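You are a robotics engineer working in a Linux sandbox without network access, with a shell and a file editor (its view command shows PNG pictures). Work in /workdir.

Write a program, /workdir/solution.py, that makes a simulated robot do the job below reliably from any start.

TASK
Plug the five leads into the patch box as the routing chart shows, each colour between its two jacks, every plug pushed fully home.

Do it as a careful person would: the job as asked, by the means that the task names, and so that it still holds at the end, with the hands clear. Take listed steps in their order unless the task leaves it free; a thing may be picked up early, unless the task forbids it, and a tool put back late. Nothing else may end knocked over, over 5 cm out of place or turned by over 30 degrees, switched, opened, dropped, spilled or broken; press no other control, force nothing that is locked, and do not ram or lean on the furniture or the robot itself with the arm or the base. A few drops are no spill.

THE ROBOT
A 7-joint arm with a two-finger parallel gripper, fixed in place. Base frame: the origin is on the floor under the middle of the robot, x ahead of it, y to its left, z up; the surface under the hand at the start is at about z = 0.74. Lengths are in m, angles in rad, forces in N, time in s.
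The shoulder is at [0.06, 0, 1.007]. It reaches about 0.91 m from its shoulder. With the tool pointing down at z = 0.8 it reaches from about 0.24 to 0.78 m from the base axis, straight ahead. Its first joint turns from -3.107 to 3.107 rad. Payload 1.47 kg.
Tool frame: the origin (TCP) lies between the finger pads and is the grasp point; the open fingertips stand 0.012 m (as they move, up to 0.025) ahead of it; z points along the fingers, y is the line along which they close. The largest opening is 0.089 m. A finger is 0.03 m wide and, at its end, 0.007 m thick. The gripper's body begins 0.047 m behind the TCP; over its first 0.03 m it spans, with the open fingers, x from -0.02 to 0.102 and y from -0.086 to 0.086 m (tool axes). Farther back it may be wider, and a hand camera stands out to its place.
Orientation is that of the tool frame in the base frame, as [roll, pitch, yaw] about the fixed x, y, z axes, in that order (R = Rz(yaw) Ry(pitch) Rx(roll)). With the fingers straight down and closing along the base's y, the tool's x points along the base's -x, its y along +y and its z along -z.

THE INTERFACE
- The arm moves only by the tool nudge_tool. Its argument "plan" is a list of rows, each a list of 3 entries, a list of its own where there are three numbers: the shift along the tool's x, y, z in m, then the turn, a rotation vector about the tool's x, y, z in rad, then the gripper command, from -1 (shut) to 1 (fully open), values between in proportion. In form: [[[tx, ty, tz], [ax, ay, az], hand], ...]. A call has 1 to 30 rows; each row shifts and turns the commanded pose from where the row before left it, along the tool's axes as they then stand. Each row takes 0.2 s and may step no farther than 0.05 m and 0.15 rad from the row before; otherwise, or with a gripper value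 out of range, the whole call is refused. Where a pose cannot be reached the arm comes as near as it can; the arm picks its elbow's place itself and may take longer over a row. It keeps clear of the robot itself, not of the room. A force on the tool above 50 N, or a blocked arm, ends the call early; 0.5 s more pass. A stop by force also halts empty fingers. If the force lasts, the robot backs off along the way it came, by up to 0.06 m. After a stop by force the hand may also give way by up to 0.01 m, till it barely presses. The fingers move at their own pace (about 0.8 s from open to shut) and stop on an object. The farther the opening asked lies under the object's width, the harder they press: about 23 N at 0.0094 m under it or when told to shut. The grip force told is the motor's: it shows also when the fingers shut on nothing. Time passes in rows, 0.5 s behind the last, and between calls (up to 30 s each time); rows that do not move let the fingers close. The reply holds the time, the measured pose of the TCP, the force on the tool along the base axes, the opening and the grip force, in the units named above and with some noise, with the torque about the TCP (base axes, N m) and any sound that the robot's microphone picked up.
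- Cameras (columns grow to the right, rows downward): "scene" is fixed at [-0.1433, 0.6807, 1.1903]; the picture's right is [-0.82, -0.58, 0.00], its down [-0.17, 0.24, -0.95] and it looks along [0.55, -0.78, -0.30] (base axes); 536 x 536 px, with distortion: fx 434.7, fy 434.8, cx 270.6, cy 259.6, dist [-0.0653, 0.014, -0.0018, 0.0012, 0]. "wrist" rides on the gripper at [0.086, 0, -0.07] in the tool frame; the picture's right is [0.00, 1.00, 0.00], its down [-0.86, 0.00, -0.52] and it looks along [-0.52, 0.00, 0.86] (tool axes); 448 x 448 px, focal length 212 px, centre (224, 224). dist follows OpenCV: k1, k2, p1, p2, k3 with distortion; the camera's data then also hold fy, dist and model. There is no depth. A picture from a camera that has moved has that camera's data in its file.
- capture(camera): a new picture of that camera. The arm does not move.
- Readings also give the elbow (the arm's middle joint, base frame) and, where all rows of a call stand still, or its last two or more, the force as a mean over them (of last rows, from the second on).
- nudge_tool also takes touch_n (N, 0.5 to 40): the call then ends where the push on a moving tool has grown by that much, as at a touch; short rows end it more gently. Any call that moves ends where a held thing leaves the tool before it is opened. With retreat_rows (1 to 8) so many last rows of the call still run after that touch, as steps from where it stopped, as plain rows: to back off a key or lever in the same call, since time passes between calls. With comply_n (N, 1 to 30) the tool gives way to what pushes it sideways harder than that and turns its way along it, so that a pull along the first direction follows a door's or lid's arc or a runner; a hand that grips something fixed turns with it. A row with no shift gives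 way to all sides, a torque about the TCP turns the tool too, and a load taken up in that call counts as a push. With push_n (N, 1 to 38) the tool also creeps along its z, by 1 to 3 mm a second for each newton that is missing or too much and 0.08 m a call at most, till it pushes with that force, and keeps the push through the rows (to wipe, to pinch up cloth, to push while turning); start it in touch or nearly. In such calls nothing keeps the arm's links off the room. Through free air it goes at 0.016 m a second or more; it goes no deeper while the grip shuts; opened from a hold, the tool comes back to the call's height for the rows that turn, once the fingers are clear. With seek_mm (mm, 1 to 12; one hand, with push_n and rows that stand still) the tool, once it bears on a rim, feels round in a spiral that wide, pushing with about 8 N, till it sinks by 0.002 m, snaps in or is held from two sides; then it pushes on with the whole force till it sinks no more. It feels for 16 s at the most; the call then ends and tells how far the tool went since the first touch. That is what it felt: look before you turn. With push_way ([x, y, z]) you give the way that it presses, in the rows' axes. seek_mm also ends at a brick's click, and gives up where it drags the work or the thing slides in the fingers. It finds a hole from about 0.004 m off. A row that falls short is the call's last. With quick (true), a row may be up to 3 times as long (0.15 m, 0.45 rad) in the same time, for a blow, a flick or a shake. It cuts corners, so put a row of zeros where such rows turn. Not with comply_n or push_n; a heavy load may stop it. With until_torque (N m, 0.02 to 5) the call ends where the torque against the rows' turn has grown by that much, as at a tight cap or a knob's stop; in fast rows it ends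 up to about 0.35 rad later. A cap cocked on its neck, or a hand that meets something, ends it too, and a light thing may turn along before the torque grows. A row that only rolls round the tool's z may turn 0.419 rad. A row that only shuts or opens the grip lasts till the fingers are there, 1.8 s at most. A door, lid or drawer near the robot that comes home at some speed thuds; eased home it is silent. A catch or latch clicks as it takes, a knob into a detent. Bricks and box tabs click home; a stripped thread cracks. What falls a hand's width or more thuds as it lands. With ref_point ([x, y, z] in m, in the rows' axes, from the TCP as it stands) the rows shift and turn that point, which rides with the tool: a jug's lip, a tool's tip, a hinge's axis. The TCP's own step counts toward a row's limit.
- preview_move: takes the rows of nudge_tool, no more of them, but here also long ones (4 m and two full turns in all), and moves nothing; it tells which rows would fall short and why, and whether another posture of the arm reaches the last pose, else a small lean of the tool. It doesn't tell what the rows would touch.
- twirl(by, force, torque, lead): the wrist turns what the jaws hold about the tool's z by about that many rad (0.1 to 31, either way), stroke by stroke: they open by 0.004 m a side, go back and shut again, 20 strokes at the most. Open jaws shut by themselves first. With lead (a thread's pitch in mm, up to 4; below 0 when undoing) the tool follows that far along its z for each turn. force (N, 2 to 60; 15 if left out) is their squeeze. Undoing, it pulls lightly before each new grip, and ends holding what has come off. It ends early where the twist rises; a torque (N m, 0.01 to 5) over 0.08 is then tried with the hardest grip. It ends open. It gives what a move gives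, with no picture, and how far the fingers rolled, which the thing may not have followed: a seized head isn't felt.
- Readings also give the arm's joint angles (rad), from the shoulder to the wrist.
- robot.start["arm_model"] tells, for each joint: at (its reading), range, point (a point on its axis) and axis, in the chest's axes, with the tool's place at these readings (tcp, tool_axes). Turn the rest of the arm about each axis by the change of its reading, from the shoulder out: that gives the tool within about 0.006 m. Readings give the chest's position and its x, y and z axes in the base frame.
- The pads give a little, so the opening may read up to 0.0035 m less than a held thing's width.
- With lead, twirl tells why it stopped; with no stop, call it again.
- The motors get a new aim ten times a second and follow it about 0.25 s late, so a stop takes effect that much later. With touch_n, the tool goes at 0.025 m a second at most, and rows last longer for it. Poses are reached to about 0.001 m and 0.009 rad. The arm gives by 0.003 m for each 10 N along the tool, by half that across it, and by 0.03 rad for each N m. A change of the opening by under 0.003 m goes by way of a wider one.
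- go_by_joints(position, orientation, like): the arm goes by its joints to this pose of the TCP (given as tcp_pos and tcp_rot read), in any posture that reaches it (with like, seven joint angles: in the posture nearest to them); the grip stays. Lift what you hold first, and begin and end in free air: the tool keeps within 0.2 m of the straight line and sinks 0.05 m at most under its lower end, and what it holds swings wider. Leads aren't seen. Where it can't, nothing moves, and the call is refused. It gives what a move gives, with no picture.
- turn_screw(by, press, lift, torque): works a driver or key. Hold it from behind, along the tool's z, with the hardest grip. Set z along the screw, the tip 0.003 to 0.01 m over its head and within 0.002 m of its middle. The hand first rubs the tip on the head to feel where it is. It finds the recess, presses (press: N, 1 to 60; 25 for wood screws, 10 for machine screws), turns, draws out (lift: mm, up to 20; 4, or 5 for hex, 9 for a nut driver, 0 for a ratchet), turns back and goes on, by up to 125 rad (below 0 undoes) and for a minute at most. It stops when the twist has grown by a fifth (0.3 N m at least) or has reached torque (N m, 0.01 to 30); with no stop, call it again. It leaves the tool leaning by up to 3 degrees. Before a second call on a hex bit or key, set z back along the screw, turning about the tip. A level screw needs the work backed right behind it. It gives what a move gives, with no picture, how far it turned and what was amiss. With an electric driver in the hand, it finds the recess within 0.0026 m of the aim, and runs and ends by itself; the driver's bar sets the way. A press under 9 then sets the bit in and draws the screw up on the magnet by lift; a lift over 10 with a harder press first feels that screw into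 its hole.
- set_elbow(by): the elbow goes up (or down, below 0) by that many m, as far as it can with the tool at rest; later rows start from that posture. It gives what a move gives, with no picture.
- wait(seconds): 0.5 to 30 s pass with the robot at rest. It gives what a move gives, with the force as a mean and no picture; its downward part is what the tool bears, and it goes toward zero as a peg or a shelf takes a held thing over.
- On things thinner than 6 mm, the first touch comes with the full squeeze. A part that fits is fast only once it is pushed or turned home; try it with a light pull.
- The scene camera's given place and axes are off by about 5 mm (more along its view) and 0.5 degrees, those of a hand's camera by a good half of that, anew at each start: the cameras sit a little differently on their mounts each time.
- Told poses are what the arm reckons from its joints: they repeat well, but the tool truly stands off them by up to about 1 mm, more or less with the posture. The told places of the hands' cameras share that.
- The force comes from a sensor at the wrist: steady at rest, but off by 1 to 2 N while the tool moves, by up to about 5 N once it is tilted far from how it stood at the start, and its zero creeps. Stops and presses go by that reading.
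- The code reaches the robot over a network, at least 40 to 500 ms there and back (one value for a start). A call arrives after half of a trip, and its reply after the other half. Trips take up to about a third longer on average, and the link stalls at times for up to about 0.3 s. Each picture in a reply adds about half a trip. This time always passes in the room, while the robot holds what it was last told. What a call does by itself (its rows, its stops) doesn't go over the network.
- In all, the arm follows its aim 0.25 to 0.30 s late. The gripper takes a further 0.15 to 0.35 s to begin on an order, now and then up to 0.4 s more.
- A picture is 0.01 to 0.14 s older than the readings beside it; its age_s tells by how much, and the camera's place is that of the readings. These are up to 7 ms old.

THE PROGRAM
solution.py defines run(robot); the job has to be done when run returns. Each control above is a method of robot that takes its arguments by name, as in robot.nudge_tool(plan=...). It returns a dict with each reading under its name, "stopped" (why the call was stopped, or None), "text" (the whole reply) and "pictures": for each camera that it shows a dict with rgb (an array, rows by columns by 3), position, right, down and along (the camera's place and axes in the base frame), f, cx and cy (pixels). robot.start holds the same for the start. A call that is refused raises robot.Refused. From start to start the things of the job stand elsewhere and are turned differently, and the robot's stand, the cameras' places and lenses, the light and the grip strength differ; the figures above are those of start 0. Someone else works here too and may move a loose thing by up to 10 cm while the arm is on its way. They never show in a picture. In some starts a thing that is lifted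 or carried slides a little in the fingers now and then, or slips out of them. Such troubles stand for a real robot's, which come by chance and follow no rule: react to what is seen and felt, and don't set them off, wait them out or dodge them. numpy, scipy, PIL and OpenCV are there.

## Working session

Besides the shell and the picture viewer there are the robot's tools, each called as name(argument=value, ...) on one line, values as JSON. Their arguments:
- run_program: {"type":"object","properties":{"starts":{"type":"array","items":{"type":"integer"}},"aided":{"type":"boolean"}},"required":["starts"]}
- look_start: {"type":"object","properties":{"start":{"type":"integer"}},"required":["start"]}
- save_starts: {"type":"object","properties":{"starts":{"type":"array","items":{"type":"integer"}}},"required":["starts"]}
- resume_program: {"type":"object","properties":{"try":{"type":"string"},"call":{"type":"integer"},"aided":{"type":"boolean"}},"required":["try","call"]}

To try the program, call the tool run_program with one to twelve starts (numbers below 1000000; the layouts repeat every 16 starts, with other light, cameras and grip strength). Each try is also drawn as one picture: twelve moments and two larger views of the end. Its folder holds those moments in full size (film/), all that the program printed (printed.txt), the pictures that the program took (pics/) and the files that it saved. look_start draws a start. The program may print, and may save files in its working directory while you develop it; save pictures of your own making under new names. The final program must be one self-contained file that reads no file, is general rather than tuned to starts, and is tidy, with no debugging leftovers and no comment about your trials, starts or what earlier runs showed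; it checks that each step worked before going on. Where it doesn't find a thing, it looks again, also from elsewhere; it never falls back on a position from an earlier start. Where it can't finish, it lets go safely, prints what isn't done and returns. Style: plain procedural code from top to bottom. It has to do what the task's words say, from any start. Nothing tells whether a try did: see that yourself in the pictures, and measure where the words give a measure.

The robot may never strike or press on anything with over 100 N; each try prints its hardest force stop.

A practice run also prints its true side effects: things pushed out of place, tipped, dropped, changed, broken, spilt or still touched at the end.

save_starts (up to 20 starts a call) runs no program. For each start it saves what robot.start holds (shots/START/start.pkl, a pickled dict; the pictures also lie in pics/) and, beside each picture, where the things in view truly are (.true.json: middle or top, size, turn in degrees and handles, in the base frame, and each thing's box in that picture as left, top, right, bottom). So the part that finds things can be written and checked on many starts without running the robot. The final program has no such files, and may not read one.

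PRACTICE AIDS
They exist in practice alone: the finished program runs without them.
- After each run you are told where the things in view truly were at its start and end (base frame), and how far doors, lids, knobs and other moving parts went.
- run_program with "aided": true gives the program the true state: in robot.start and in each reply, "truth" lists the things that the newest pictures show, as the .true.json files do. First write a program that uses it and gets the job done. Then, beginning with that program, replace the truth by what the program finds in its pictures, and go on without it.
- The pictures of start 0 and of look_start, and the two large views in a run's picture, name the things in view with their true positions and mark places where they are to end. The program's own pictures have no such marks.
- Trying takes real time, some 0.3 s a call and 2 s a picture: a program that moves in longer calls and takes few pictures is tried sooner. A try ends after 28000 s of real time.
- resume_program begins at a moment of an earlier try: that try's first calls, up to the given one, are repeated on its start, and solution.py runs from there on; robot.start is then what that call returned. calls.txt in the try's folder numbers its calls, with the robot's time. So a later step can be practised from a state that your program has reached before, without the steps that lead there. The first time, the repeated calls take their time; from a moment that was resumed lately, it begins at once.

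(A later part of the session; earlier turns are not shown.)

```bash
cd /workdir/dev; wc -l *.py; cat mk.sh; cat head.py motion.py
```

```text
   28 ba1.py
   50 base0.py
   18 brief.py
   25 col.py
   15 consts.py
   10 entrypics.py
   33 geo.py
   59 head.py
   24 inhand.py
   19 load.py
   15 mont.py
  178 motion.py
   31 prof.py
    8 show.py
  148 survey.py
   14 sym.py
   24 t1.py
   34 t2.py
   41 tail.py
   24 tail_survey.py
  333 vision.py
  241 work.py
 1372 total
#!/bin/bash
cd /workdir; cat dev/head.py dev/motion.py dev/vision.py dev/survey.py dev/work.py dev/tail.py > solution.py; python3 -m py_compile solution.py && echo built
"""Plugs the five leads into the patch box as the routing chart shows.

The robot finds the desk, the box and the chart with its wrist camera. It then takes the leads one
by one: it lifts a lead clear by one plug, lays the other plug down beside the box, pushes the held
plug into its lower jack, and fetches the laid plug for the upper jack.
"""
from types import SimpleNamespace

import cv2
import numpy as np
from scipy.optimize import least_squares
from scipy.spatial.transform import Rotation

# The robot. The hand is a set of balls (x, y, z, radius) in the tool frame.
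UP = np.array([0.0, 0.0, 1.0])
SHOULDER = np.array([0.06, 0.0, 1.007])
WRIST_REACH, WRIST_BACK, WRIST_UP, LEAST_RADIUS = 0.635, 0.076, 0.247, 0.2
FULL_OPENING, PLUG_OPENING = 0.089, 0.028
FINGERTIP, CAMERA_BACK, FINGER_ROW = 0.025, 0.086, 246
FINGER_BALLS = np.array([[-0.01, 0.003, 0.019, 0.006], [0.01, 0.003, 0.019, 0.006],
                         [0, 0.005, -0.002, 0.015], [0, 0.02, -0.03, 0.017]])
BODY_BALLS = np.array([[0, -0.045, -0.065, 0.022], [0, 0.045, -0.065, 0.022], [0, 0, -0.075, 0.03],
                       [0, -0.02, -0.11, 0.048], [0, 0.02, -0.11, 0.048], [0.086, 0, -0.075, 0.022],
                       [0, 0, -0.18, 0.05], [0, 0, -0.26, 0.06]])
MOUNT_DOUBT = np.array([0.003, 0.003, 0.008, 0.006, 0.006, 0.006])

# The desk: its rough height and the part of the room that is searched.
ROUGH_TABLE = 0.74
AREA_X, AREA_Y = (0.10, 0.95), (-0.65, 0.65)

# Colours, as shifts of (log red/green, log blue/green) from the wood's.
COLOURS = ("red", "orange", "yellow", "green", "blue")
TINTS = {"red": (0.58, 0.18), "orange": (0.34, -0.25), "yellow": (0.0, -0.52), "green": (-0.54, -0.19),
         "blue": (-0.38, 0.64), "grey": (-0.13, 0.18)}
TINT_FLOOR = {"blue": 0.58}

# The patch box. A jack is (tier, column): tier 0 is the lower one, column 0 the leftmost.
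BOX_HALF_WIDTH, BOX_DEPTH, JACK_PITCH = 0.178, 0.2, 0.048
TIER_FRONT, TIER_TOP, JACK_HEIGHT = (0.0, 0.08), (0.052, 0.104), (0.026, 0.078)
BOX_BLOCKS = [((front, -BOX_HALF_WIDTH, 0), (BOX_DEPTH, BOX_HALF_WIDTH, top)) for front, top in zip(TIER_FRONT, TIER_TOP)]
JACKS = [(tier, column) for tier in (0, 1) for column in range(7)]
NUT_CELL = 0.0004

# The chart: its sheet's corners, clockwise from the top left, and its dots as shares of the sheet.
SHEET = np.array([[0.057, 0.21, 0.279], [0.057, -0.21, 0.279], [-0.062, -0.21, 0.071], [-0.062, 0.21, 0.071]])
DOT_ROWS, DOT_COLUMNS = (0.764, 0.324), 0.095 + 0.135 * np.arange(7)
CHART_BLOCKS = [((-0.09, -0.16, 0), (0.09, 0.16, 0.01)), ((-0.06, -0.16, 0), (0.09, 0.16, 0.08))] + [
    ((-0.065 + 0.02 * k, -0.21, 0.068 + 0.035 * k), (-0.035 + 0.02 * k, 0.21, 0.105 + 0.035 * k)) for k in range(6)]

# A lead. A plug's pose is (x, y, z of its barrel's middle, heading, rise).
BARREL_LENGTH, BARREL_RADIUS, TIP_AHEAD, PIN_LENGTH = 0.034, 0.0065, 0.053, 0.030
CABLE_SPAN, HANG_LENGTH, HANG_BACK, HANG_PITCH = 0.32, 0.515, 0.05, 0.6
GRIP_BACK, GRIP_ABOVE = 0.002, 0.0197
PLUG_SCORE = 0.45
ENTRY_GAP, CARRY_HEIGHT, CARRY_HELP, ROOM_CELL = 0.012, 0.155, 0.6, 0.005


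class Stuck(Exception):
    """The job cannot go on."""


# ---------------------------------------------------------------- geometry

def wrap(angle):
    return (angle + np.pi) % (2 * np.pi) - np.pi


def ahead(heading):
    return np.stack([np.cos(heading), np.sin(heading), np.zeros_like(heading)], axis=-1)


def polar(point):
    x, y = point[..., 0] - SHOULDER[0], point[..., 1] - SHOULDER[1]
    return np.hypot(x, y), np.arctan2(y, x)


def frame_axes(thing):
    """Columns: into the thing, to its left, up."""
    return np.column_stack([ahead(thing.heading), ahead(thing.heading + np.pi / 2), UP])


def from_frame(thing, local):
    return thing.origin + np.asarray(local) @ frame_axes(thing).T


def to_frame(thing, points):
    return (points - thing.origin) @ frame_axes(thing)


def block_gap(thing, blocks, points):
    """The distance of each point from the nearest of a thing's blocks."""
    local = to_frame(thing, points)
    return np.min([np.linalg.norm(local - np.clip(local, low, high), axis=-1) for low, high in blocks], axis=0)


def tool_axes(heading, pitch=0.0):
    """Fingers down, the camera looking along heading; pitch swings the fingers forward."""
    return Rotation.from_euler("ZY", [heading, -pitch]).as_matrix() @ np.diag([-1.0, 1.0, -1.0])


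def farthest(height):
    """How far from the first joint's axis the upright tool reaches at a height."""
    return WRIST_BACK + np.sqrt(max(WRIST_REACH ** 2 - (height + WRIST_UP - SHOULDER[2]) ** 2, 0.02))


def within_reach(point):
    radius, bearing = polar(point)
    return point + (np.clip(radius, LEAST_RADIUS, farthest(point[2])) - radius) * ahead(bearing)


def clearance(job, pos, axes):
    """The gap that the hand would leave to the box, the chart and the wall."""
    finger = FINGER_BALLS + [0, max(job.opening, 2 * BARREL_RADIUS) / 2, 0, 0]
    balls = np.vstack([finger, finger * [1, -1, 1, 1], BODY_BALLS])
    centres = pos + balls[:, :3] @ axes.T
    gaps = [centres[:, 1] - job.wall]
    gaps += [block_gap(thing, blocks, centres) for thing, blocks in ((job.box, BOX_BLOCKS), (job.chart, CHART_BLOCKS)) if thing]
    return float(np.min(np.array(gaps) - balls[:, 3]))


# ---------------------------------------------------------------- moving

def measured(job):
    return np.array(job.reading["tcp_pos"]), Rotation.from_euler("xyz", job.reading["tcp_rot"]).as_matrix()


def wound_heading(job):
    """The tool's heading, counting the whole turn that the last joint may have made."""
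    guess = np.pi + polar(job.pos)[1] - job.reading["joint angles"][6]
    return guess + wrap(np.arctan2(-job.axes[0, 1], job.axes[1, 1]) - guess)


def winding(job, target, heading, elbow_help):
    """The same heading, give or take a whole turn, such that the last joint gets there with so much help."""
    bearing, start = polar(target)[1], wound_heading(job)
    nearest = start + wrap(heading - start)
    return nearest if abs(nearest - bearing - np.pi) < np.pi + elbow_help else bearing + (heading - bearing) % (2 * np.pi)


def send(job, poses, **options):
    """Runs the tool through (position, axes) poses; tells whether it got through them all."""
    hand = float(np.clip(2 * job.opening / FULL_OPENING - 1, -1, 1))
    for first in range(0, len(poses), 30):
        plan = []
        for pos, axes in poses[first:first + 30]:
            turn = Rotation.from_matrix(job.axes.T @ axes).as_rotvec()
            plan.append([(job.axes.T @ (pos - job.pos)).tolist(), turn.tolist(), hand])
            job.pos, job.axes = pos, axes
        job.reading = job.robot.nudge_tool(plan=plan, **options)
        job.heard += "snap" in job.reading["text"].partition("heard")[2]
        if job.reading["stopped"] or "out of reach" in job.reading["text"]:
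            job.pos, job.axes = measured(job)
            return False
    return True


def slide(job, target, step=0.03, **options):
    """Moves the tool along a straight line without turning it; a touch leaves its aim on that line."""
    start, axes, way = job.pos, job.axes, target - job.pos
    rows = int(np.linalg.norm(way) / step) + 1
    arrived = send(job, [(start + way * (i + 1) / rows, axes) for i in range(rows)], **options)
    if "on the row's line" in (job.reading["stopped"] or ""):
        job.pos, job.axes = start + way * ((job.pos - start) @ way) / (way @ way), axes
    return arrived


def set_opening(job, opening):
    job.opening = opening
    send(job, [(job.pos, job.axes)])


def off_aim(job):
    """How far the tool is from its aim, in multiples of what the arm usually misses it by."""
    pos, axes = measured(job)
    return max(np.linalg.norm(pos - job.pos) / 0.0014, Rotation.from_matrix(axes.T @ job.axes).magnitude() / 0.014)


def arc(start, target, headings, pitch, step):
    """Poses that swing round the robot's base from a (position, axes) pose, easing in and out."""
    (r0, a0), (r1, a1) = polar(start[0]), polar(target)
    leans = [Rotation.from_matrix(axes @ tool_axes(heading).T).as_rotvec()
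             for axes, heading in zip((start[1], tool_axes(headings[1], pitch)), headings)]
    length = np.linalg.norm([r1 - r0, max(r0, r1) * (a1 - a0), target[2] - start[0][2]])
    rows = int(max(length / step, (abs(headings[1] - headings[0]) + np.linalg.norm(leans[1] - leans[0])) / 0.14)) + 1
    speeds = np.r_[0.5, np.ones(rows - 1), 0.5, 0.1]
    poses = []
    for t in np.cumsum(speeds) / speeds.sum():
        pos = SHOULDER + (r0 + t * (r1 - r0)) * ahead(a0 + t * (a1 - a0))
        pos[2] = start[0][2] + t * (target[2] - start[0][2])
        lean = Rotation.from_rotvec(leans[0] + t * (leans[1] - leans[0])).as_matrix()
        poses.append((pos, lean @ tool_axes(headings[0] + t * (headings[1] - headings[0]))))
    return poses


def free_way(job, target, headings, pitch, step):
    """Poses to a target, by a higher way where the direct one comes near something; None if there is none."""
    (first, last), start = headings, (job.pos, job.axes)
    margin = min(0.02, clearance(job, *start) - 0.002, clearance(job, target, tool_axes(last, pitch)) - 0.002)
    ways = [arc(start, target, headings, pitch, step)]
    for height in job.table + np.array([0.17, 0.24, 0.34]):
        over_start, over_end = (within_reach(np.append(end[:2], max(end[2], height))) for end in (job.pos, target))
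        rise = arc(start, over_start, (first, first), 0.0, step)
        cross = arc(rise[-1], over_end, headings, 0.0, step)
        ways.append(rise + cross + arc(cross[-1], target, (last, last), pitch, step))
    return next((poses for poses in ways if all(clearance(job, *pose) > margin for pose in poses)), None)


def travel(job, target, heading, pitch=0.0, step=0.045, elbow_help=0.15):
    """Goes through free air to a pose and makes up for a miss; tells whether the tool stands there."""
    for _ in range(3):
        if off_aim(job) > 1:
            job.pos, job.axes = measured(job)
        poses = free_way(job, target, (wound_heading(job), winding(job, target, heading, elbow_help)), pitch, step)
        if not poses:
            return False
        arrived = send(job, poses)
        if job.reading["stopped"] or arrived and off_aim(job) <= 1:
            return arrived
    return np.linalg.norm(measured(job)[0] - target) < 0.004


def unwind(job):
    """Brings a swung or wound-up arm back to its plain posture, high above the desk."""
    joints, bearing = job.reading["joint angles"], polar(job.pos)[1]
    if max(abs(joints[0] - bearing), abs(joints[2])) < 1.2:
        return
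    place = np.array([0.38, max(job.wall + 0.42, 0.0), job.table + 0.45])
    rise = within_reach(np.append(job.pos[:2], place[2]))
    heading, bearing = wound_heading(job), polar(place)[1]
    travel(job, rise, polar(rise)[1] + np.clip(heading - polar(job.pos)[1], 0.5, 2 * np.pi - 0.5))
    if job.pos[2] > place[2] - 0.1:
        try:
            job.reading = job.robot.go_by_joints(position=place.tolist(), like=[bearing, -0.4, 0, 1.8, 0, 1.75, 2.4],
                                                 orientation=Rotation.from_matrix(tool_axes(bearing + 0.7)).as_euler("xyz").tolist())
        except job.robot.Refused:
            return
        job.pos, job.axes = measured(job)
```

```bash
cd /workdir/dev; cat vision.py
```

```text
# ---------------------------------------------------------------- pictures

def chroma(rgb):
    logs = np.log(cv2.GaussianBlur(rgb.astype(np.float32), (0, 0), 0.6) + 6)
    return np.dstack([logs[..., 0] - logs[..., 1], logs[..., 2] - logs[..., 1]])


def remount(view, mount):
    """The view with the camera shifted and turned on its mount, in the camera's own axes."""
    told = np.column_stack([view.told[name] for name in ("right", "down", "along")])
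    moved = SimpleNamespace(**vars(view))
    moved.position = view.told["position"] + told @ mount[:3]
    moved.axes = told @ Rotation.from_rotvec(mount[3:]).as_matrix()
    return moved


def make_view(picture, mount, wood):
    rgb = np.asarray(picture["rgb"])
    view = SimpleNamespace(told=picture, rgb=rgb, f=picture["f"], centre=np.array([picture["cx"], picture["cy"]]) - 0.5,
                           light=np.log(rgb.astype(np.float32).mean(axis=2) + 6), chroma=chroma(rgb))
    view = remount(view, mount)
    view.wood = wood_chroma(view) if wood is None else wood
    view.tints = {name: share(view, name) for name in TINTS}
    return view


def look(job):
    return make_view(job.robot.capture(camera="wrist")["pictures"]["wrist"], job.mount, job.wood)


def project(view, points):
    local = (points - view.position) @ view.axes
    return view.centre + view.f * local[..., :2] / np.maximum(local[..., 2:], 1e-3)


def ray(view, pixel):
    way = view.axes @ np.append((np.asarray(pixel) - view.centre) / view.f, 1.0)
    return way / np.linalg.norm(way)


def sample(view, image, points, outside=0.0):
    """The picture's values at points of the room, given as rows by columns by 3."""
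    pixels = project(view, points).astype(np.float32)
    return cv2.remap(image, pixels[..., 0], pixels[..., 1], cv2.INTER_LINEAR, borderValue=float(outside))


def above_fingers(image):
    clear = image.astype(np.float32)
    clear[FINGER_ROW:] = 0
    return clear


def ground(height, cell):
    """A level grid over the work area: x grows with the row, y with the column."""
    x, y = np.meshgrid(np.arange(*AREA_X, cell), np.arange(*AREA_Y, cell), indexing="ij")
    return np.dstack([x, y, np.full_like(x, height)])


def wood_chroma(view):
    """The commonest warm colour at the table's height; all other colours are judged against it."""
    seen = sample(view, above_fingers(view.chroma), ground(ROUGH_TABLE, 0.005)).reshape(-1, 2)
    warmth = seen[:, 0] - seen[:, 1]
    return np.median(seen[warmth >= 0.75 * np.percentile(warmth, 97)], axis=0)


def share(view, name):
    """How far each pixel's colour has gone from the wood's toward a named colour, 0 to 1."""
    goal, floor = np.array(TINTS[name]), TINT_FLOOR.get(name, 0.0)
    size = np.linalg.norm(goal)
    shift = view.chroma - view.wood
    along = shift @ goal / size
    aside = np.abs(shift[..., 0] * goal[1] - shift[..., 1] * goal[0]) / size
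    gate = np.clip((0.06 + 0.42 * along - aside) / 0.06, 0, 1)
    return (np.clip((along / size - floor) / (1 - floor) / 0.78, 0, 1) * gate).astype(np.float32)


def bare_wood(view):
    return above_fingers(np.linalg.norm(cv2.GaussianBlur(view.chroma, (0, 0), 1.2) - view.wood, axis=2) < 0.1)


# ---------------------------------------------------------------- the patch box

def jack_local(jack):
    """A jack's mouth in the box's frame, whose origin is the foot of the middle of its front."""
    tier, column = jack
    return np.array([TIER_FRONT[tier], (3 - column) * JACK_PITCH, JACK_HEIGHT[tier]])


def surface_height(box, points):
    """How high the table or the box's decks reach under the points."""
    local = to_frame(box, points)
    inside = (np.abs(local[..., 1]) < BOX_HALF_WIDTH) & (local[..., 0] > 0) & (local[..., 0] < BOX_DEPTH)
    return box.origin[2] + inside * np.where(local[..., 0] > TIER_FRONT[1], TIER_TOP[1], TIER_TOP[0])


def spot_box(view, table):
    """Finds the box from above by its two grey decks, each with a white label strip; also gives a score."""
    cell = 0.004
    grey = above_fingers(view.tints["grey"])
    around = cv2.morphologyEx(view.light, cv2.MORPH_OPEN, np.ones((25, 25), np.uint8))
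    white = grey * np.clip((view.light - around - 0.25) / 0.3, 0, 1)
    wood = bare_wood(view)
    grids = [ground(table + top, cell) for top in TIER_TOP]
    maps = [[sample(view, image, grid) for image in (white, grey - white - wood)] for grid in grids]
    dx, dy = np.mgrid[-70:71, -70:71] * cell
    best = (0.0, None)
    for heading in np.radians(np.arange(-60, 61, 2)):
        depth = dx * np.cos(heading) + dy * np.sin(heading)
        wide = np.abs(dy * np.cos(heading) - dx * np.sin(heading)) < BOX_HALF_WIDTH
        score = 0
        for (strips, decks), front, back in zip(maps, TIER_FRONT, (TIER_FRONT[1], BOX_DEPTH)):
            for image, near, far in ((strips, front + 0.003, front + 0.022), (decks, front + 0.026, back)):
                kernel = (wide & (depth > near) & (depth < far)).astype(np.float32)
                score = score + cv2.filter2D(image, -1, kernel / kernel.sum() / 4, borderType=cv2.BORDER_CONSTANT)
        peak = np.unravel_index(np.argmax(score), score.shape)
        if score[peak] > best[0]:
            best = (score[peak], SimpleNamespace(origin=np.append(grids[0][peak][:2], table), heading=heading))
    return best[1], best[0]


def nut_template():
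    y, x = np.mgrid[-76:77, -76:77] * NUT_CELL / 3
    flats = np.max([np.abs(x * np.sin(a) + y * np.cos(a)) for a in (0, np.pi / 3, -np.pi / 3)], axis=0)
    nut = np.where(np.hypot(x, y) < 0.0036, -0.8, flats < 0.0075).astype(np.float32)
    return cv2.GaussianBlur(cv2.resize(nut, (51, 51), interpolation=cv2.INTER_AREA), (0, 0), 1.5)


def find_nuts(view, box, reach):
    """The pixels of the jacks' hex nuts that show within reach of where they are expected."""
    template, span = nut_template(), int(reach / NUT_CELL)
    rows, columns = np.mgrid[-span - 25:span + 26, -span - 25:span + 26] * NUT_CELL
    patch = np.dstack([np.zeros_like(rows), columns, rows])
    found = []
    for jack in JACKS:
        face = sample(view, view.light, from_frame(box, jack_local(jack) + patch), view.light.mean())
        fit = cv2.matchTemplate(np.exp(face), template, cv2.TM_CCOEFF_NORMED)
        i, j = np.unravel_index(np.argmax(fit), fit.shape)
        if fit[i, j] > 0.72 and 0 < min(i, j) and max(i, j) < 2 * span:
            di, dj = (0.5 * (a - c) / (a - 2 * b + c - 1e-9) for a, b, c in (fit[i - 1:i + 2, j], fit[i, j - 1:j + 2]))
            offset = np.array([0, j + dj - span, i + di - span]) * NUT_CELL
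            found.append((jack, project(view, from_frame(box, jack_local(jack) + offset))))
    return found


def fit_box(views, box, mount, mount_doubt, reach):
    """Fits the box's place and the camera's mount to the nuts seen; also tells how many agree."""
    def unpack(x):
        return SimpleNamespace(origin=np.append(x[:2], box.origin[2]), heading=x[2]), x[3:]

    def misses(x, sightings):
        guess, shift = unpack(x)
        return np.vstack([project(remount(view, shift), from_frame(guess, [jack_local(jack) for jack, _ in nuts]))
                          - [pixel for _, pixel in nuts] for view, nuts in sightings])

    def cost(x, sightings):
        return np.concatenate([misses(x, sightings).ravel(), 0.3 * (x - prior) / doubt])

    x = prior = np.concatenate([box.origin[:2], [box.heading], mount])
    doubt = np.concatenate([[reach, reach, 4 * reach], mount_doubt])
    for radius in (reach, 0.004):
        guess, shift = unpack(x)
        sightings = [(view, find_nuts(remount(view, shift), guess, radius)) for view in views]
        sightings = [(view, nuts) for view, nuts in sightings if nuts]
        if not sightings:
            return box, mount, 0
        x = least_squares(cost, x, args=(sightings,), loss="soft_l1", f_scale=0.5, x_scale=doubt).x
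    return *unpack(x), int(np.sum(np.linalg.norm(misses(x, sightings), axis=1) < 1.2))


# ---------------------------------------------------------------- the chart

def sheet_corners(view):
    """Bright four-sided patches in the picture, which shows the room upside down."""
    blue = cv2.GaussianBlur(view.rgb[..., 2], (0, 0), 0.8)
    for level in np.percentile(blue, 99.5) * np.arange(0.9, 0.45, -0.05):
        for outline in cv2.findContours((blue > level).astype(np.uint8), cv2.RETR_EXTERNAL, cv2.CHAIN_APPROX_NONE)[0]:
            hull = cv2.convexHull(outline)
            if cv2.contourArea(outline) < 3000 or len(hull) < 4:
                continue
            corners = cv2.approxPolyN(hull, 4).reshape(-1, 2).astype(np.float32)
            if len(corners) == 4 and cv2.contourArea(outline) > 0.85 * cv2.contourArea(corners):
                rows = corners[np.argsort(-corners[:, 1])]
                yield np.vstack([rows[:2][np.argsort(-rows[:2, 0])], rows[2:][np.argsort(rows[2:, 0])]])


def read_chart(view, table):
    """The chart's place and, for each colour, its lower and upper jack; None if it cannot be read."""
    def place(x):
        return SimpleNamespace(origin=np.array([x[0], x[1], table]), heading=x[2])

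    for corners in sheet_corners(view):
        sight = ray(view, corners.mean(axis=0))
        guess = [*(view.position + 0.5 * sight)[:2], np.arctan2(sight[1], sight[0])]
        fit = least_squares(lambda x: (project(view, from_frame(place(x), SHEET)) - corners).ravel(), guess)
        if np.abs(fit.fun).max() > 5:
            continue
        unit = cv2.getPerspectiveTransform(np.float32([[0, 0], [1, 0], [1, 1], [0, 1]]), corners)
        dots = cv2.perspectiveTransform(np.float32([[(x, y) for x in DOT_COLUMNS] for y in DOT_ROWS]), unit)
        marks = {colour: cv2.remap(cv2.blur(view.tints[colour], (3, 3)), dots[..., 0], dots[..., 1], cv2.INTER_LINEAR) > 0.45
                 for colour in COLOURS}
        if all((mark.sum(axis=1) == 1).all() for mark in marks.values()) and sum(marks.values()).max() == 1:
            return place(fit.x), {colour: [(tier, int(mark[tier].argmax())) for tier in (0, 1)] for colour, mark in marks.items()}
    return None


# ---------------------------------------------------------------- plugs

def plug_score(view, colour, middles, ways):
    """How well plugs with these barrel middles, pointing these ways, match the picture; about 1 at best."""
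    middles, ways = middles[:, None], ways[:, None]
    side = np.cross(ways, view.position - middles)
    side /= np.linalg.norm(side, axis=2, keepdims=True)
    front = np.cross(side, ways)

    def mean(image, lengths, radius, angles):
        s, a = (grid.reshape(1, -1, 1) for grid in np.meshgrid(lengths, np.radians(angles)))
        points = middles + s * ways + radius * (np.cos(a) * front + np.sin(a) * side)
        return sample(view, image, points).mean(axis=1)

    tint, grey = view.tints[colour], view.tints["grey"]
    half = BARREL_LENGTH / 2
    barrel, arc = np.linspace(-half + 0.003, half - 0.003, 7), [-35, 0, 35]
    boot, collar = np.linspace(-half - 0.009, -half - 0.004, 3), [half + 0.0015, half + 0.003]
    pin = np.linspace(half + 0.009, TIP_AHEAD - 0.004, 5)
    inside = 0.4 * mean(tint, barrel, BARREL_RADIUS, [-55, -20, 20, 55]) + 0.3 * mean(tint, barrel, BARREL_RADIUS - 0.001, [-90, 90])
    inside += 0.3 * mean(tint, [-half + 0.001, half - 0.0012], BARREL_RADIUS, arc)
    beyond = 0.4 * mean(tint, barrel, BARREL_RADIUS + 0.0015, [-90, 90]) + 0.15 * mean(tint, [half + 0.0012], BARREL_RADIUS, arc)
    beyond += 0.15 * mean(tint, boot, 0.003, arc)
    metal = 0.5 * mean(grey, pin, 0.003, [-20, 20]) + 0.5 * mean(grey, boot, 0.003, arc)
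    contrast = mean(view.light, collar, BARREL_RADIUS, arc) - mean(view.light, boot, 0.003, arc)
    return 0.7 * (inside - beyond) + 0.15 * metal + 0.15 * np.clip(contrast / 0.6, -1, 1)


def pointing(poses):
    heading, rise = poses[..., 3], poses[..., 4]
    return np.stack([np.cos(heading) * np.cos(rise), np.sin(heading) * np.cos(rise), np.sin(rise)], axis=-1)


def fit_plug(views, colour, starts, spread):
    """The best pose (x, y, z of the barrel's middle, heading, rise) near the starts, and its score."""
    def scores(poses):
        return np.mean([plug_score(view, colour, poses[:, :3], pointing(poses)) for view in views], axis=0)

    random = np.random.default_rng(0)
    poses = np.asarray(starts, float)
    for shrink in 0.72 ** np.arange(11):
        elite = poses[np.argsort(-scores(poses))[:10]]
        steps = random.normal(size=(160, 5)) * spread * shrink
        poses = np.vstack([elite, elite[random.integers(len(elite), size=160)] + steps])
    values = scores(poses)
    return poses[np.argmax(values)], float(values.max())


def resting_point(view, pixel, box):
    """Where the barrel of a plug seen at the pixel lies, if it rests on a deck or on the table."""
    way = ray(view, pixel)
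    for top in (TIER_TOP[1], TIER_TOP[0], 0.0):
        level = box.origin[2] + top
        point = view.position + way * (level + BARREL_RADIUS - view.position[2]) / min(way[2], -0.05)
        if surface_height(box, point) >= level - 1e-6:
            return point
    return point


def seated_pose(box, jack):
    middle = from_frame(box, jack_local(jack) - [TIP_AHEAD - PIN_LENGTH, 0, 0])
    return np.array([*middle, box.heading, 0.0])


def loose_tint(job, view, colour):
    """A colour's share of each pixel, leaving out the chart and the plugs that are in their jacks."""
    tint = view.tints[colour].copy()
    sheet = from_frame(job.chart, SHEET)
    patch = sheet[0] + np.array([(a * (sheet[1] - sheet[0]) + b * (sheet[3] - sheet[0]))
                                 for a in np.linspace(0, 1, 15) for b in np.linspace(0, 1, 9)])
    patches = [patch[(patch - view.position) @ view.axes[:, 2] > 0.03]]
    for jack in job.routing[colour]:
        if jack in job.filled:
            corners = [(x, y, z) for x in (-0.043, 0) for y in (-0.009, 0.009) for z in (-0.009, 0.009)]
            patches.append(from_frame(job.box, jack_local(jack) + corners))
    for points in patches:
        if len(points) > 2 and np.all((points - view.position) @ view.axes[:, 2] > 0.02):
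            cv2.fillConvexPoly(tint, cv2.convexHull(project(view, points).astype(np.int32)), 0)
    return tint


def find_plugs(job, view, colour):
    """The poses of the loose plugs of a colour that lie in the picture, each with a score, the best first."""
    thickness = cv2.distanceTransform((loose_tint(job, view, colour) > 0.55).astype(np.uint8), cv2.DIST_L2, 5)
    plugs = []
    for _ in range(14):
        row, column = np.unravel_index(np.argmax(thickness), thickness.shape)
        if thickness[row, column] < 1.9:
            break
        point = resting_point(view, (column, row), job.box)
        scale = view.f / max((point - view.position) @ view.axes[:, 2], 0.03)
        thick = thickness[row, column] / scale
        cv2.circle(thickness, (int(column), int(row)), int(0.013 * scale) + 2, 0, -1)
        known = any(np.linalg.norm(pose[:3] - point) < 0.018 for pose, _ in plugs)
        if known or not 0.0033 < thick < 0.014 or polar(point)[0] > 0.85 or point[0] < AREA_X[0]:
            continue
        starts = [[*(point + shift * ahead(heading)), heading, 0]
                  for heading in np.radians(np.arange(0, 360, 10)) for shift in np.linspace(-0.012, 0.012, 7)]
        pose, score = fit_plug([view], colour, starts, [0.002, 0.002, 0, 0.1, 0])
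        if score > PLUG_SCORE and all(np.linalg.norm(pose[:3] - other[:3]) > 0.011 for other, _ in plugs):
            plugs.append((pose, score))
    return sorted(plugs, key=lambda plug: -plug[1])


def crossings(job, view):
    """For each (lower, upper) pair of colours, how clearly the upper lead cuts through the lower one's line."""
    cell = 0.0015
    grid = ground(job.table + 0.004, cell)
    sharp = (grid - view.position) @ view.axes[:, 2] < 0.42
    maps = {colour: sharp * sample(view, above_fingers(loose_tint(job, view, colour)), grid) for colour in COLOURS}
    found = {}
    for lower, line in maps.items():
        spots = np.argwhere(sum(maps.values()) - line > 0.3).astype(np.float32)
        if not len(spots):
            continue
        bridged = np.zeros(len(spots))
        for angle in np.radians(np.arange(0, 180, 10)):
            places = spots[:, None] + np.arange(-15, 16)[:, None] * np.float32([np.cos(angle), np.sin(angle)])
            along = cv2.remap(line, places[..., 1].astype(np.float32), places[..., 0].astype(np.float32), cv2.INTER_LINEAR)
            for gap in (3, 6, 9):
                sides = np.minimum(along[:, 9 - gap:16 - gap].mean(axis=1), along[:, 15 + gap:22 + gap].mean(axis=1))
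                bridged = np.maximum(bridged, sides - along[:, 14:17].mean(axis=1))
        for upper in COLOURS:
            if upper != lower:
                found[lower, upper] = float(np.minimum(bridged, maps[upper][tuple(spots.astype(int).T)]).max())
    return found
```

```bash
cd /workdir/dev; cat survey.py work.py tail.py
```

```text
# ---------------------------------------------------------------- getting to know the desk

def look_down_at(job, point, height, heading):
    """A picture from a height over the table, with the point well clear of the fingers; None if out of reach."""
    for lift in np.arange(0, 0.25, 0.03):
        rise = height + lift
        target = within_reach(np.append(point[:2], job.table + rise) + (CAMERA_BACK - 0.25 * (rise + 0.07)) * ahead(heading))
        if clearance(job, target, tool_axes(heading)) > 0.02 and travel(job, target, heading):
            return look(job)
    return None


def note_desk(job, view):
    """Adds the bare wood in a view to the desk's outline; the wall stands at the desk's right end."""
    grid = ground(job.table, 0.01)
    wood = cv2.morphologyEx((sample(view, bare_wood(view), grid) > 0.5).astype(np.uint8), cv2.MORPH_OPEN, np.ones((3, 3)))
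    _, labels, stats, _ = cv2.connectedComponentsWithStats(wood)
    seen = grid[(labels > 0) & (stats[labels, cv2.CC_STAT_AREA] > 60)][:, :2]
    if len(seen):
        job.desk = cv2.convexHull(np.vstack([job.desk, seen]).astype(np.float32)).reshape(-1, 2)
        job.wall = float(job.desk[:, 1].min())
    return grid, wood


def locate_box(job):
    """Looks down on the desk, from further places if need be, till the whole box shows; returns that view."""
    places = [(0.36, -0.06, 0.15), (0.34, 0.1, 0.2), (0.42, -0.05, 0.25), (0.3, -0.1, 0.0), (0.33, 0.22, 0.1)]
    best = (None, 0.0, None)
    for x, y, pitch in places:
        place = np.array([x, y, job.table + 0.48])
        travel(job, place, polar(place)[1] + 0.3, pitch)
        view = look(job)
        job.wood = view.wood
        note_desk(job, view)
        best = max(best, (*spot_box(view, job.table), view), key=lambda found: found[1])
        if best[1] > 0.68:
            break
    if best[1] < 0.45:
        raise Stuck("the patch box was not found")
    job.box = best[0]
    return best[2]


def locate_chart(job):
    for x, y, turn, pitch in [(0.42, -0.04, 0.3, 0.55), (0.34, -0.1, 0.5, 0.6), (0.4, 0.0, 0.1, 0.75),
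                              (0.36, 0.1, 0.15, 0.6), (0.4, -0.15, 0.4, 0.45), (0.3, 0.0, 0.3, 0.5)]:
        place = np.array([x, y, job.table + 0.43])
        travel(job, place, polar(place)[1] + turn, pitch)
        reading = read_chart(look(job), job.table)
        if reading:
            job.chart, routing = reading
            job.routing = job.routing or routing
            return
    raise Stuck("the routing chart could not be read")


def feel_table(job, view):
    """Touches a bare spot of the desk with the shut fingers, for its height."""
    grid, wood = note_desk(job, view)
    room = cv2.distanceTransform(wood, cv2.DIST_L2, 5) * 0.01
    radius, bearing = polar(grid)
    worth = np.minimum(room, 0.06) + np.minimum(block_gap(job.box, BOX_BLOCKS, grid), 0.08) - 0.03 * np.abs(bearing)
    worth[(radius < 0.23) | (radius > 0.5)] = -1
    spot = grid[np.unravel_index(np.argmax(worth), worth.shape)]
    job.opening = 0.0
    if not travel(job, spot + 0.16 * UP, polar(spot)[1] + 0.3):
        raise Stuck("the desk is out of reach")
    slide(job, spot + (FINGERTIP + 0.016) * UP, step=0.02)
    if slide(job, spot + (FINGERTIP - 0.02) * UP, step=0.0012, touch_n=3):
        raise Stuck("the desk was not felt")
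    job.table = job.box.origin[2] = job.chart.origin[2] = measured(job)[0][2] - FINGERTIP
    slide(job, job.pos + 0.11 * UP)


def measure_box(job):
    """Fits the box's place and the camera's mount to close views of the jacks."""
    job.opening = FULL_OPENING
    views = []
    for number, (depth, left, height, turn) in enumerate([
            (-0.03, 0.0, 0.15, 0.5), (-0.05, -0.06, 0.125, 0.25), (-0.04, -0.14, 0.13, 0.0), (0.0, -0.15, 0.15, 1.0),
            (-0.04, -0.08, 0.14, 0.7), (-0.06, -0.1, 0.17, 0.2)]):
        place = within_reach(from_frame(job.box, [depth, left, height]))
        if travel(job, place, max(job.box.heading + turn, polar(place)[1])):
            views.append(look(job))
        if number >= 3 and views:
            box, mount, agreeing = fit_box(views, job.box, job.mount, MOUNT_DOUBT, 0.018)
            if agreeing >= 12:
                job.box, job.mount = box, mount
                return True
    return False


def note_plugs(job, view, colours):
    """Brings the list of loose plugs up to date with what a view shows."""
    for colour in colours:
        seen = [pose for pose, _ in find_plugs(job, view, colour)]
        unseen = [pose for pose in job.loose[colour] if not in_plain_view(view, pose[:3])
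                  and all(np.linalg.norm(pose[:3] - other[:3]) > 0.025 for other in seen)]
        job.loose[colour] = (seen + unseen)[:sum(jack not in job.filled for jack in job.routing[colour])]


def in_plain_view(view, point):
    column, row = project(view, point)
    return 25 < column < view.rgb.shape[1] - 25 and 20 < row < FINGER_ROW - 10


def search(job, colours, further=False):
    """Looks over the desk till all loose plugs of these colours are known, and notes which lead lies on which."""
    places = [(0.29, -0.22), (0.45, -0.22), (0.61, -0.22), (0.52, 0.05), (0.32, 0.05), (0.3, 0.3), (0.52, 0.33)]
    job.opening = PLUG_OPENING
    for colour in colours:
        job.loose[colour] = []
    job.crossed = {}
    for number, place in enumerate(np.array(places)):
        view = look_down_at(job, place, 0.34 if further else 0.25, polar(place)[1] + (1.5 if further else 0.5))
        if view:
            note_desk(job, view)
            note_plugs(job, view, COLOURS)
            for pair, clearness in crossings(job, view).items():
                job.crossed[pair] = max(job.crossed.get(pair, 0.0), clearness)
        missing = [colour for colour in colours
                   if len(job.loose[colour]) < sum(jack not in job.filled for jack in job.routing[colour])]
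        if not missing and (number >= 2 or len(colours) == 1):
            return


def get_bearings(job):
    """Finds the desk, the box and the chart, and reads the routing."""
    for _ in range(3):
        view = locate_box(job)
        locate_chart(job)
        if not job.felt:
            feel_table(job, view)
            job.felt = True
        if measure_box(job):
            return
    raise Stuck("the jacks were not found")


def new_job(robot):
    job = SimpleNamespace(robot=robot, reading=robot.start, opening=FULL_OPENING, heard=0, mount=np.zeros(6), wood=None,
                          table=ROUGH_TABLE, felt=False, desk=np.zeros((0, 2)), wall=AREA_Y[0], box=None, chart=None,
                          routing={}, filled=set(), laid=set(), crossed={}, loose={colour: [] for colour in COLOURS},
                          setbacks=dict.fromkeys(COLOURS, 0), shunned=[], room=None)
    job.pos, job.axes = measured(job)
    return job


# ---------------------------------------------------------------- taking a plug

def grip_place(pose):
    return pose[:3] - GRIP_BACK * ahead(pose[3]) + GRIP_ABOVE * UP


def holding(job):
    return job.opening == 0 and 0.0095 < job.reading["gripper_width"] < 0.0145


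def grip_cost(job, pose, view=None):
    """How awkward a plug is to take; from 1 on it is not worth trying."""
    place = grip_place(pose)
    radius = polar(place)[0]
    cost = 0.1 * radius + 30 * max(LEAST_RADIUS + 0.01 - radius, radius - farthest(place[2]) + 0.02, 0)
    cost += 100 * max(0.01 - clearance(job, place, tool_axes(pose[3])), 0)
    cost += 0.35 * sum(np.linalg.norm(pose[:3] - other) < 0.015 for other in job.shunned)
    if view:
        along, aside = np.meshgrid(np.linspace(-0.017, 0.013, 11), np.r_[-22:-9:2, 10:23:2] * 0.001)
        room = pose[:3] + along[..., None] * ahead(pose[3]) + aside[..., None] * ahead(pose[3] + np.pi / 2) - 0.003 * UP
        cost += np.max([sample(view, view.tints[colour], room) for colour in COLOURS], axis=0).mean()
    return cost


def choose_plug(job, colour):
    """Looks closely at the loose plugs of a colour; gives the handiest one and the view of it, or None."""
    for effort in range(3):
        if effort:
            search(job, [colour], further=effort > 1)
        for known in sorted(job.loose[colour], key=lambda pose: grip_cost(job, pose)):
            view = look_down_at(job, known, known[2] - job.table + 0.15, known[3])
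            if view:
                note_plugs(job, view, COLOURS)
                plugs = [pose for pose in job.loose[colour] if in_plain_view(view, pose[:3]) and grip_cost(job, pose, view) < 1]
                if plugs:
                    return min(plugs, key=lambda pose: grip_cost(job, pose, view)), view
    return None


def grip(job, pose):
    """Lowers the fingers round a plug and shuts them; tells whether they hold it."""
    place = grip_place(pose)
    job.opening = PLUG_OPENING
    if not travel(job, place + 0.02 * UP, pose[3], step=0.02):
        return False
    slide(job, place, step=0.0016, touch_n=4)
    if job.pos[2] < place[2] + 0.004:
        set_opening(job, 0.0)
    if holding(job):
        return True
    let_go(job)
    return False


def let_go(job):
    """Opens the fingers and lifts the hand clear."""
    set_opening(job, PLUG_OPENING)
    slide(job, job.pos + 0.02 * UP, step=0.007)
    slide(job, within_reach(job.pos + 0.06 * UP), step=0.02)


def take_plug(job, colour, pose, view):
    """Checks the plug's pose from just above it and takes it."""
    if not travel(job, grip_place(pose) + 0.05 * UP, pose[3]):
        job.shunned.append(pose[:3])
        return False
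    views = [view, look(job)]
    free, free_score = fit_plug(views, colour, [pose], [0.002, 0.002, 0.002, 0.05, 0.06])
    flat, flat_score = fit_plug(views[1:], colour, [pose], [0.002, 0.002, 0, 0.05, 0])
    note('take', colour=colour, first=pose, free=free, free_score=free_score, flat=flat, flat_score=flat_score)
    if min(flat_score, free_score) < PLUG_SCORE:
        return False
    pose = free if free[2] > flat[2] + 0.003 else flat
    job.shunned.append(pose[:3])
    return grip(job, pose)


# ---------------------------------------------------------------- carrying a lead

def entry_place(job, jack):
    """Where the hand holds a plug just in front of a jack."""
    return grip_place(seated_pose(job.box, jack)) - (PIN_LENGTH + ENTRY_GAP) * ahead(job.box.heading)


def hang_heading(job, point, jack):
    """A heading near the radial one, on that side of the last joint's stop from which the jack is reached."""
    side = 1 if wrap(job.box.heading - polar(entry_place(job, jack))[1]) > 0.1 else -1
    return polar(point)[1] + 0.4 * side


def map_room(job):
    """Looks down on the desk and notes how much bare wood there is round each spot."""
    place = within_reach(from_frame(job.box, [0.0, -0.04, 0.42]))
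    travel(job, place, polar(place)[1] + 0.3)
    view, grid = look(job), ground(job.table, ROOM_CELL)
    bare = (sample(view, bare_wood(view), grid) > 0.7) & (block_gap(job.box, BOX_BLOCKS, grid) > 0)
    job.room = cv2.distanceTransform(bare.astype(np.uint8), cv2.DIST_L2, 5) * ROOM_CELL


def resting_spot(job, colour):
    """A free spot for a plug, within its cable's span from the lead's lower jack, and its heading there."""
    lower, upper = job.routing[colour]
    grid = ground(job.table, ROOM_CELL)
    room = np.min([job.room] + [np.linalg.norm(grid - pose[:3], axis=2) - 0.04 for pose in job.loose[colour]], axis=0)
    away = grid - from_frame(job.box, jack_local(lower) * [1, 1, 0] - [0.07, 0, 0])
    span, heading = np.linalg.norm(away, axis=2), np.arctan2(away[..., 1], away[..., 0])
    radius, bearing = polar(grid)
    winding_up = (heading - bearing) % (2 * np.pi) + bearing + wrap(job.box.heading - heading) - polar(entry_place(job, upper))[1]
    twisted = np.abs(winding_up - np.pi) > np.pi + CARRY_HELP
    worth = np.minimum(room, 0.07) + 0.1 * np.minimum(room, 0.12) - 0.02 * twisted - 0.02 * np.abs(bearing - polar(job.pos)[1])
    worth -= np.maximum(np.maximum(span - CABLE_SPAN, 0.2 - span), 0) + np.maximum(np.maximum(radius - 0.5, 0.25 - radius), 0)
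    best = np.unravel_index(np.argmax(worth), worth.shape)
    note('spot', spot=grid[best], local=to_frame(job.box, grid[best])[:2], room=room[best], span=span[best], twisted=twisted[best], heading=heading[best])
    return grid[best], heading[best]


def lay_lead(job, colour):
    """Lifts the lead by the held plug till it hangs free, and lays the other plug down on the way to the lower jack."""
    job.loose[colour], job.crossed = [], {pair: value for pair, value in job.crossed.items() if colour not in pair}
    spot, heading = resting_spot(job, colour)
    radius, bearing = polar(np.maximum(job.pos, [job.desk[:, 0].min() + 0.19, job.wall + 0.25, 0]))
    top = SHOULDER * [1, 1, 0] + np.clip(radius, 0.38, 0.54) * ahead(bearing) + (job.table + HANG_LENGTH + 0.06) * UP
    tip = spot + 0.045 * ahead(heading)
    over = tip + HANG_BACK * ahead(hang_heading(job, tip, job.routing[colour][0])) + HANG_LENGTH * UP
    slide(job, within_reach(job.pos + 0.1 * UP), step=0.02)
    for place, step in ((top, 0.03), (over + 0.06 * UP, 0.025), (over, 0.012), (over - 0.1 * (ahead(heading) + UP), 0.018)):
        if not holding(job):
            return False
        travel(job, place, hang_heading(job, place, job.routing[colour][0]), HANG_PITCH, step)
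    job.loose[colour] = [np.array([*(spot + BARREL_RADIUS * UP), heading, 0.0])]
    job.laid.add(colour)
    return True


# ---------------------------------------------------------------- plugging in

def box_in_place(job, view):
    box, _, agreeing = fit_box([view], job.box, job.mount, MOUNT_DOUBT / 100, 0.006)
    note('boxcheck', agreeing=agreeing, shift=to_frame(job.box, box.origin), turn=box.heading - job.box.heading)
    return agreeing >= 3


def push_home(job, jack):
    """Pushes the held plug from just in front of a jack to its stop; tells whether it went all the way."""
    into = ahead(job.box.heading)
    home, heard = job.pos + (PIN_LENGTH + ENTRY_GAP) * into, job.heard
    slide(job, home - 0.008 * into, step=0.002, touch_n=6)
    short = (home - measured(job)[0]) @ into
    note('push1', short=short)
    if short > 0.016:
        send(job, [(job.pos, job.axes)] * 5, push_n=15, seek_mm=6, push_way=[-1, 0, 0])
        note('seek', short=(home - measured(job)[0]) @ into)
    for force in (15, 21):
        if job.heard > heard or not holding(job):
            break
        slide(job, job.pos + ((home - job.pos) @ into + 0.015) * into, step=0.0015, touch_n=force)
        short = (home - measured(job)[0]) @ into
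        note('push2', short=short, snaps=job.heard - heard, force=job.reading['ft_force'])
    return job.heard > heard or short < 0.002


def plug_in(job, colour, jack):
    """Brings the held plug to a jack and pushes it home."""
    entry = entry_place(job, jack)
    hover = np.append(entry[:2], job.table + CARRY_HEIGHT)
    if not (any(holding(job) and travel(job, hover, job.box.heading, 0.0, 0.025, help) for help in (CARRY_HELP, 0.0)) and holding(job)):
        return False
    if not box_in_place(job, look(job)):
        return False
    slide(job, entry + 0.012 * UP, step=0.005, touch_n=5)
    if not (holding(job) and job.pos[2] < entry[2] + 0.014 and travel(job, entry, job.box.heading, 0.0, 0.004, 1.0)):
        return False
    look(job)
    return push_home(job, jack)


def seating(job, view, colour, jack):
    """How far a plug stands out of its jack, and how well it is seen there."""
    home = seated_pose(job.box, jack)
    gaps = np.arange(-0.004, 0.032, 0.0005)
    way = ahead(job.box.heading)
    scores = plug_score(view, colour, home[:3] - gaps[:, None] * way, np.tile(way, (len(gaps), 1)))
    return gaps[np.argmax(scores)], scores.max()


def do_step(job, colour, jack):
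    """Fetches a plug of the colour and plugs it into the jack; tells whether it is in."""
    unwind(job)
    if colour not in job.laid:
        map_room(job)
    chosen = choose_plug(job, colour)
    if not chosen or not take_plug(job, colour, *chosen):
        return False
    look(job)
    taken = job.pos
    job.loose[colour] = [pose for pose in job.loose[colour] if np.linalg.norm(grip_place(pose) - taken) > 0.015]
    if colour in job.laid:
        carried = slide(job, np.append(job.pos[:2], job.table + CARRY_HEIGHT), step=0.02)
    else:
        carried = lay_lead(job, colour)
    done = carried and plug_in(job, colour, jack)
    let_go(job)
    if done:
        view = look(job)
        note('seated', jack=jack, seating=seating(job, view, colour, jack))
        job.filled.add(jack)
    return done


def next_step(job):
    """The colour and jack to do next, or None: leads on top go first, and no cable is draped before an empty jack."""
    pending = [(colour, jack) for colour in COLOURS for jack in job.routing[colour]
               if jack not in job.filled and job.setbacks[colour] < 4]
    lower = [jack for _, jack in pending if jack[0] == 0]

    def rank(step):
        colour, jack = step
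        covered = any(value > max(0.45, job.crossed.get((upper, under), 0)) for (under, upper), value in job.crossed.items() if under == colour)
        drapes = (0, job.routing[colour][1][1]) in lower
        if jack[0] == 1:
            return (job.routing[colour][0] in lower) * 9 + drapes * 5, 0
        return 1 + 2 * covered + drapes, min([polar(pose[:3])[0] for pose in job.loose[colour]], default=1)

    return min(pending, key=rank, default=None)


def run(robot):
    job = new_job(robot)
    get_bearings(job)
    search(job, COLOURS)
    while step := next_step(job):
        note('step', step=step)
        if not do_step(job, *step):
            job.setbacks[step[0]] += 1
            note('FAILED', step=step)
            break
    travel(job, np.array([0.36, 0.05, job.table + 0.4]), 0.4)
    look(job)
    print('filled', len(job.filled), job.setbacks)


import pickle, traceback
LOG, DEV = [], SimpleNamespace(job=None, out=None, calls=0, pics=0)
def _fmt(v):
    if isinstance(v, np.ndarray): return str(np.round(v, 4).tolist())
    if isinstance(v, (float, np.floating)): return '%.4f' % v
    if isinstance(v, (tuple, list)): return '(' + ', '.join(_fmt(x) for x in v) + ')'
    return str(v)
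def note(kind, **kw):
    LOG.append(dict(kind=kind, **kw))
    DEV.out.write('%5.0fs c%d p%d %s %s\n' % (DEV.job.reading['time'], DEV.calls, DEV.pics, kind, ' '.join('%s=%s' % (k, _fmt(v)) for k, v in kw.items()))); DEV.out.flush()
_run, _new_job = run, new_job
def new_job(robot):
    DEV.job = _new_job(robot); return DEV.job
def run(robot):
    DEV.out = open('out.txt', 'w')
    class R:
        start = robot.start
        Refused = robot.Refused
        def capture(self, camera):
            r = robot.capture(camera=camera); j = DEV.job; DEV.calls += 1; DEV.pics += 1
            import sys
            LOG.append({'kind': 'pic', 'n': DEV.pics, 'call': DEV.calls, 'by': sys._getframe(2).f_code.co_name, 'pic': r['pictures'][camera], 'truth': r.get('truth'), 'mount': j.mount, 'wood': j.wood, 'box': j.box, 'chart': j.chart, 'filled': set(j.filled), 'table': j.table, 'cmd': (j.pos, j.axes),
                        'reading': {k: v for k, v in j.reading.items() if k not in ('pictures', 'truth')}}); return r
        def nudge_tool(self, **kw):
            r = robot.nudge_tool(**kw); DEV.calls += 1
            LOG.append({'kind': 'move', 'call': DEV.calls, 'opts': {k: v for k, v in kw.items() if k != 'plan'}, 'rows': len(kw['plan']), 'reading': {k: v for k, v in r.items() if k not in ('pictures', 'truth')}})
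            if r['stopped'] and 'as much as was asked' not in r['stopped']: note('STOP', pos=r['tcp_pos'], why=r['stopped'][:150])
            if 'out of reach' in r['text']: note('SHORT', pos=r['tcp_pos'], why=r['text'].partition('as the arm can')[2][:130].replace('\n', ' '))
            if 'heard' in r['text'] and 'snap' not in r['text']: note('sound', what=r['text'].partition('heard')[2][:60].replace('\n', ' '))
            return r
        def __getattr__(self, name):
            DEV.calls += 1; return getattr(robot, name)
    try:
        _run(R())
    except Exception:
        DEV.out.write(traceback.format_exc()); print('CRASH')
    finally:
        DEV.job.robot = None; DEV.job.reading = None
        pickle.dump((LOG, DEV.job), open('log.pkl', 'wb')); DEV.out.close()
```

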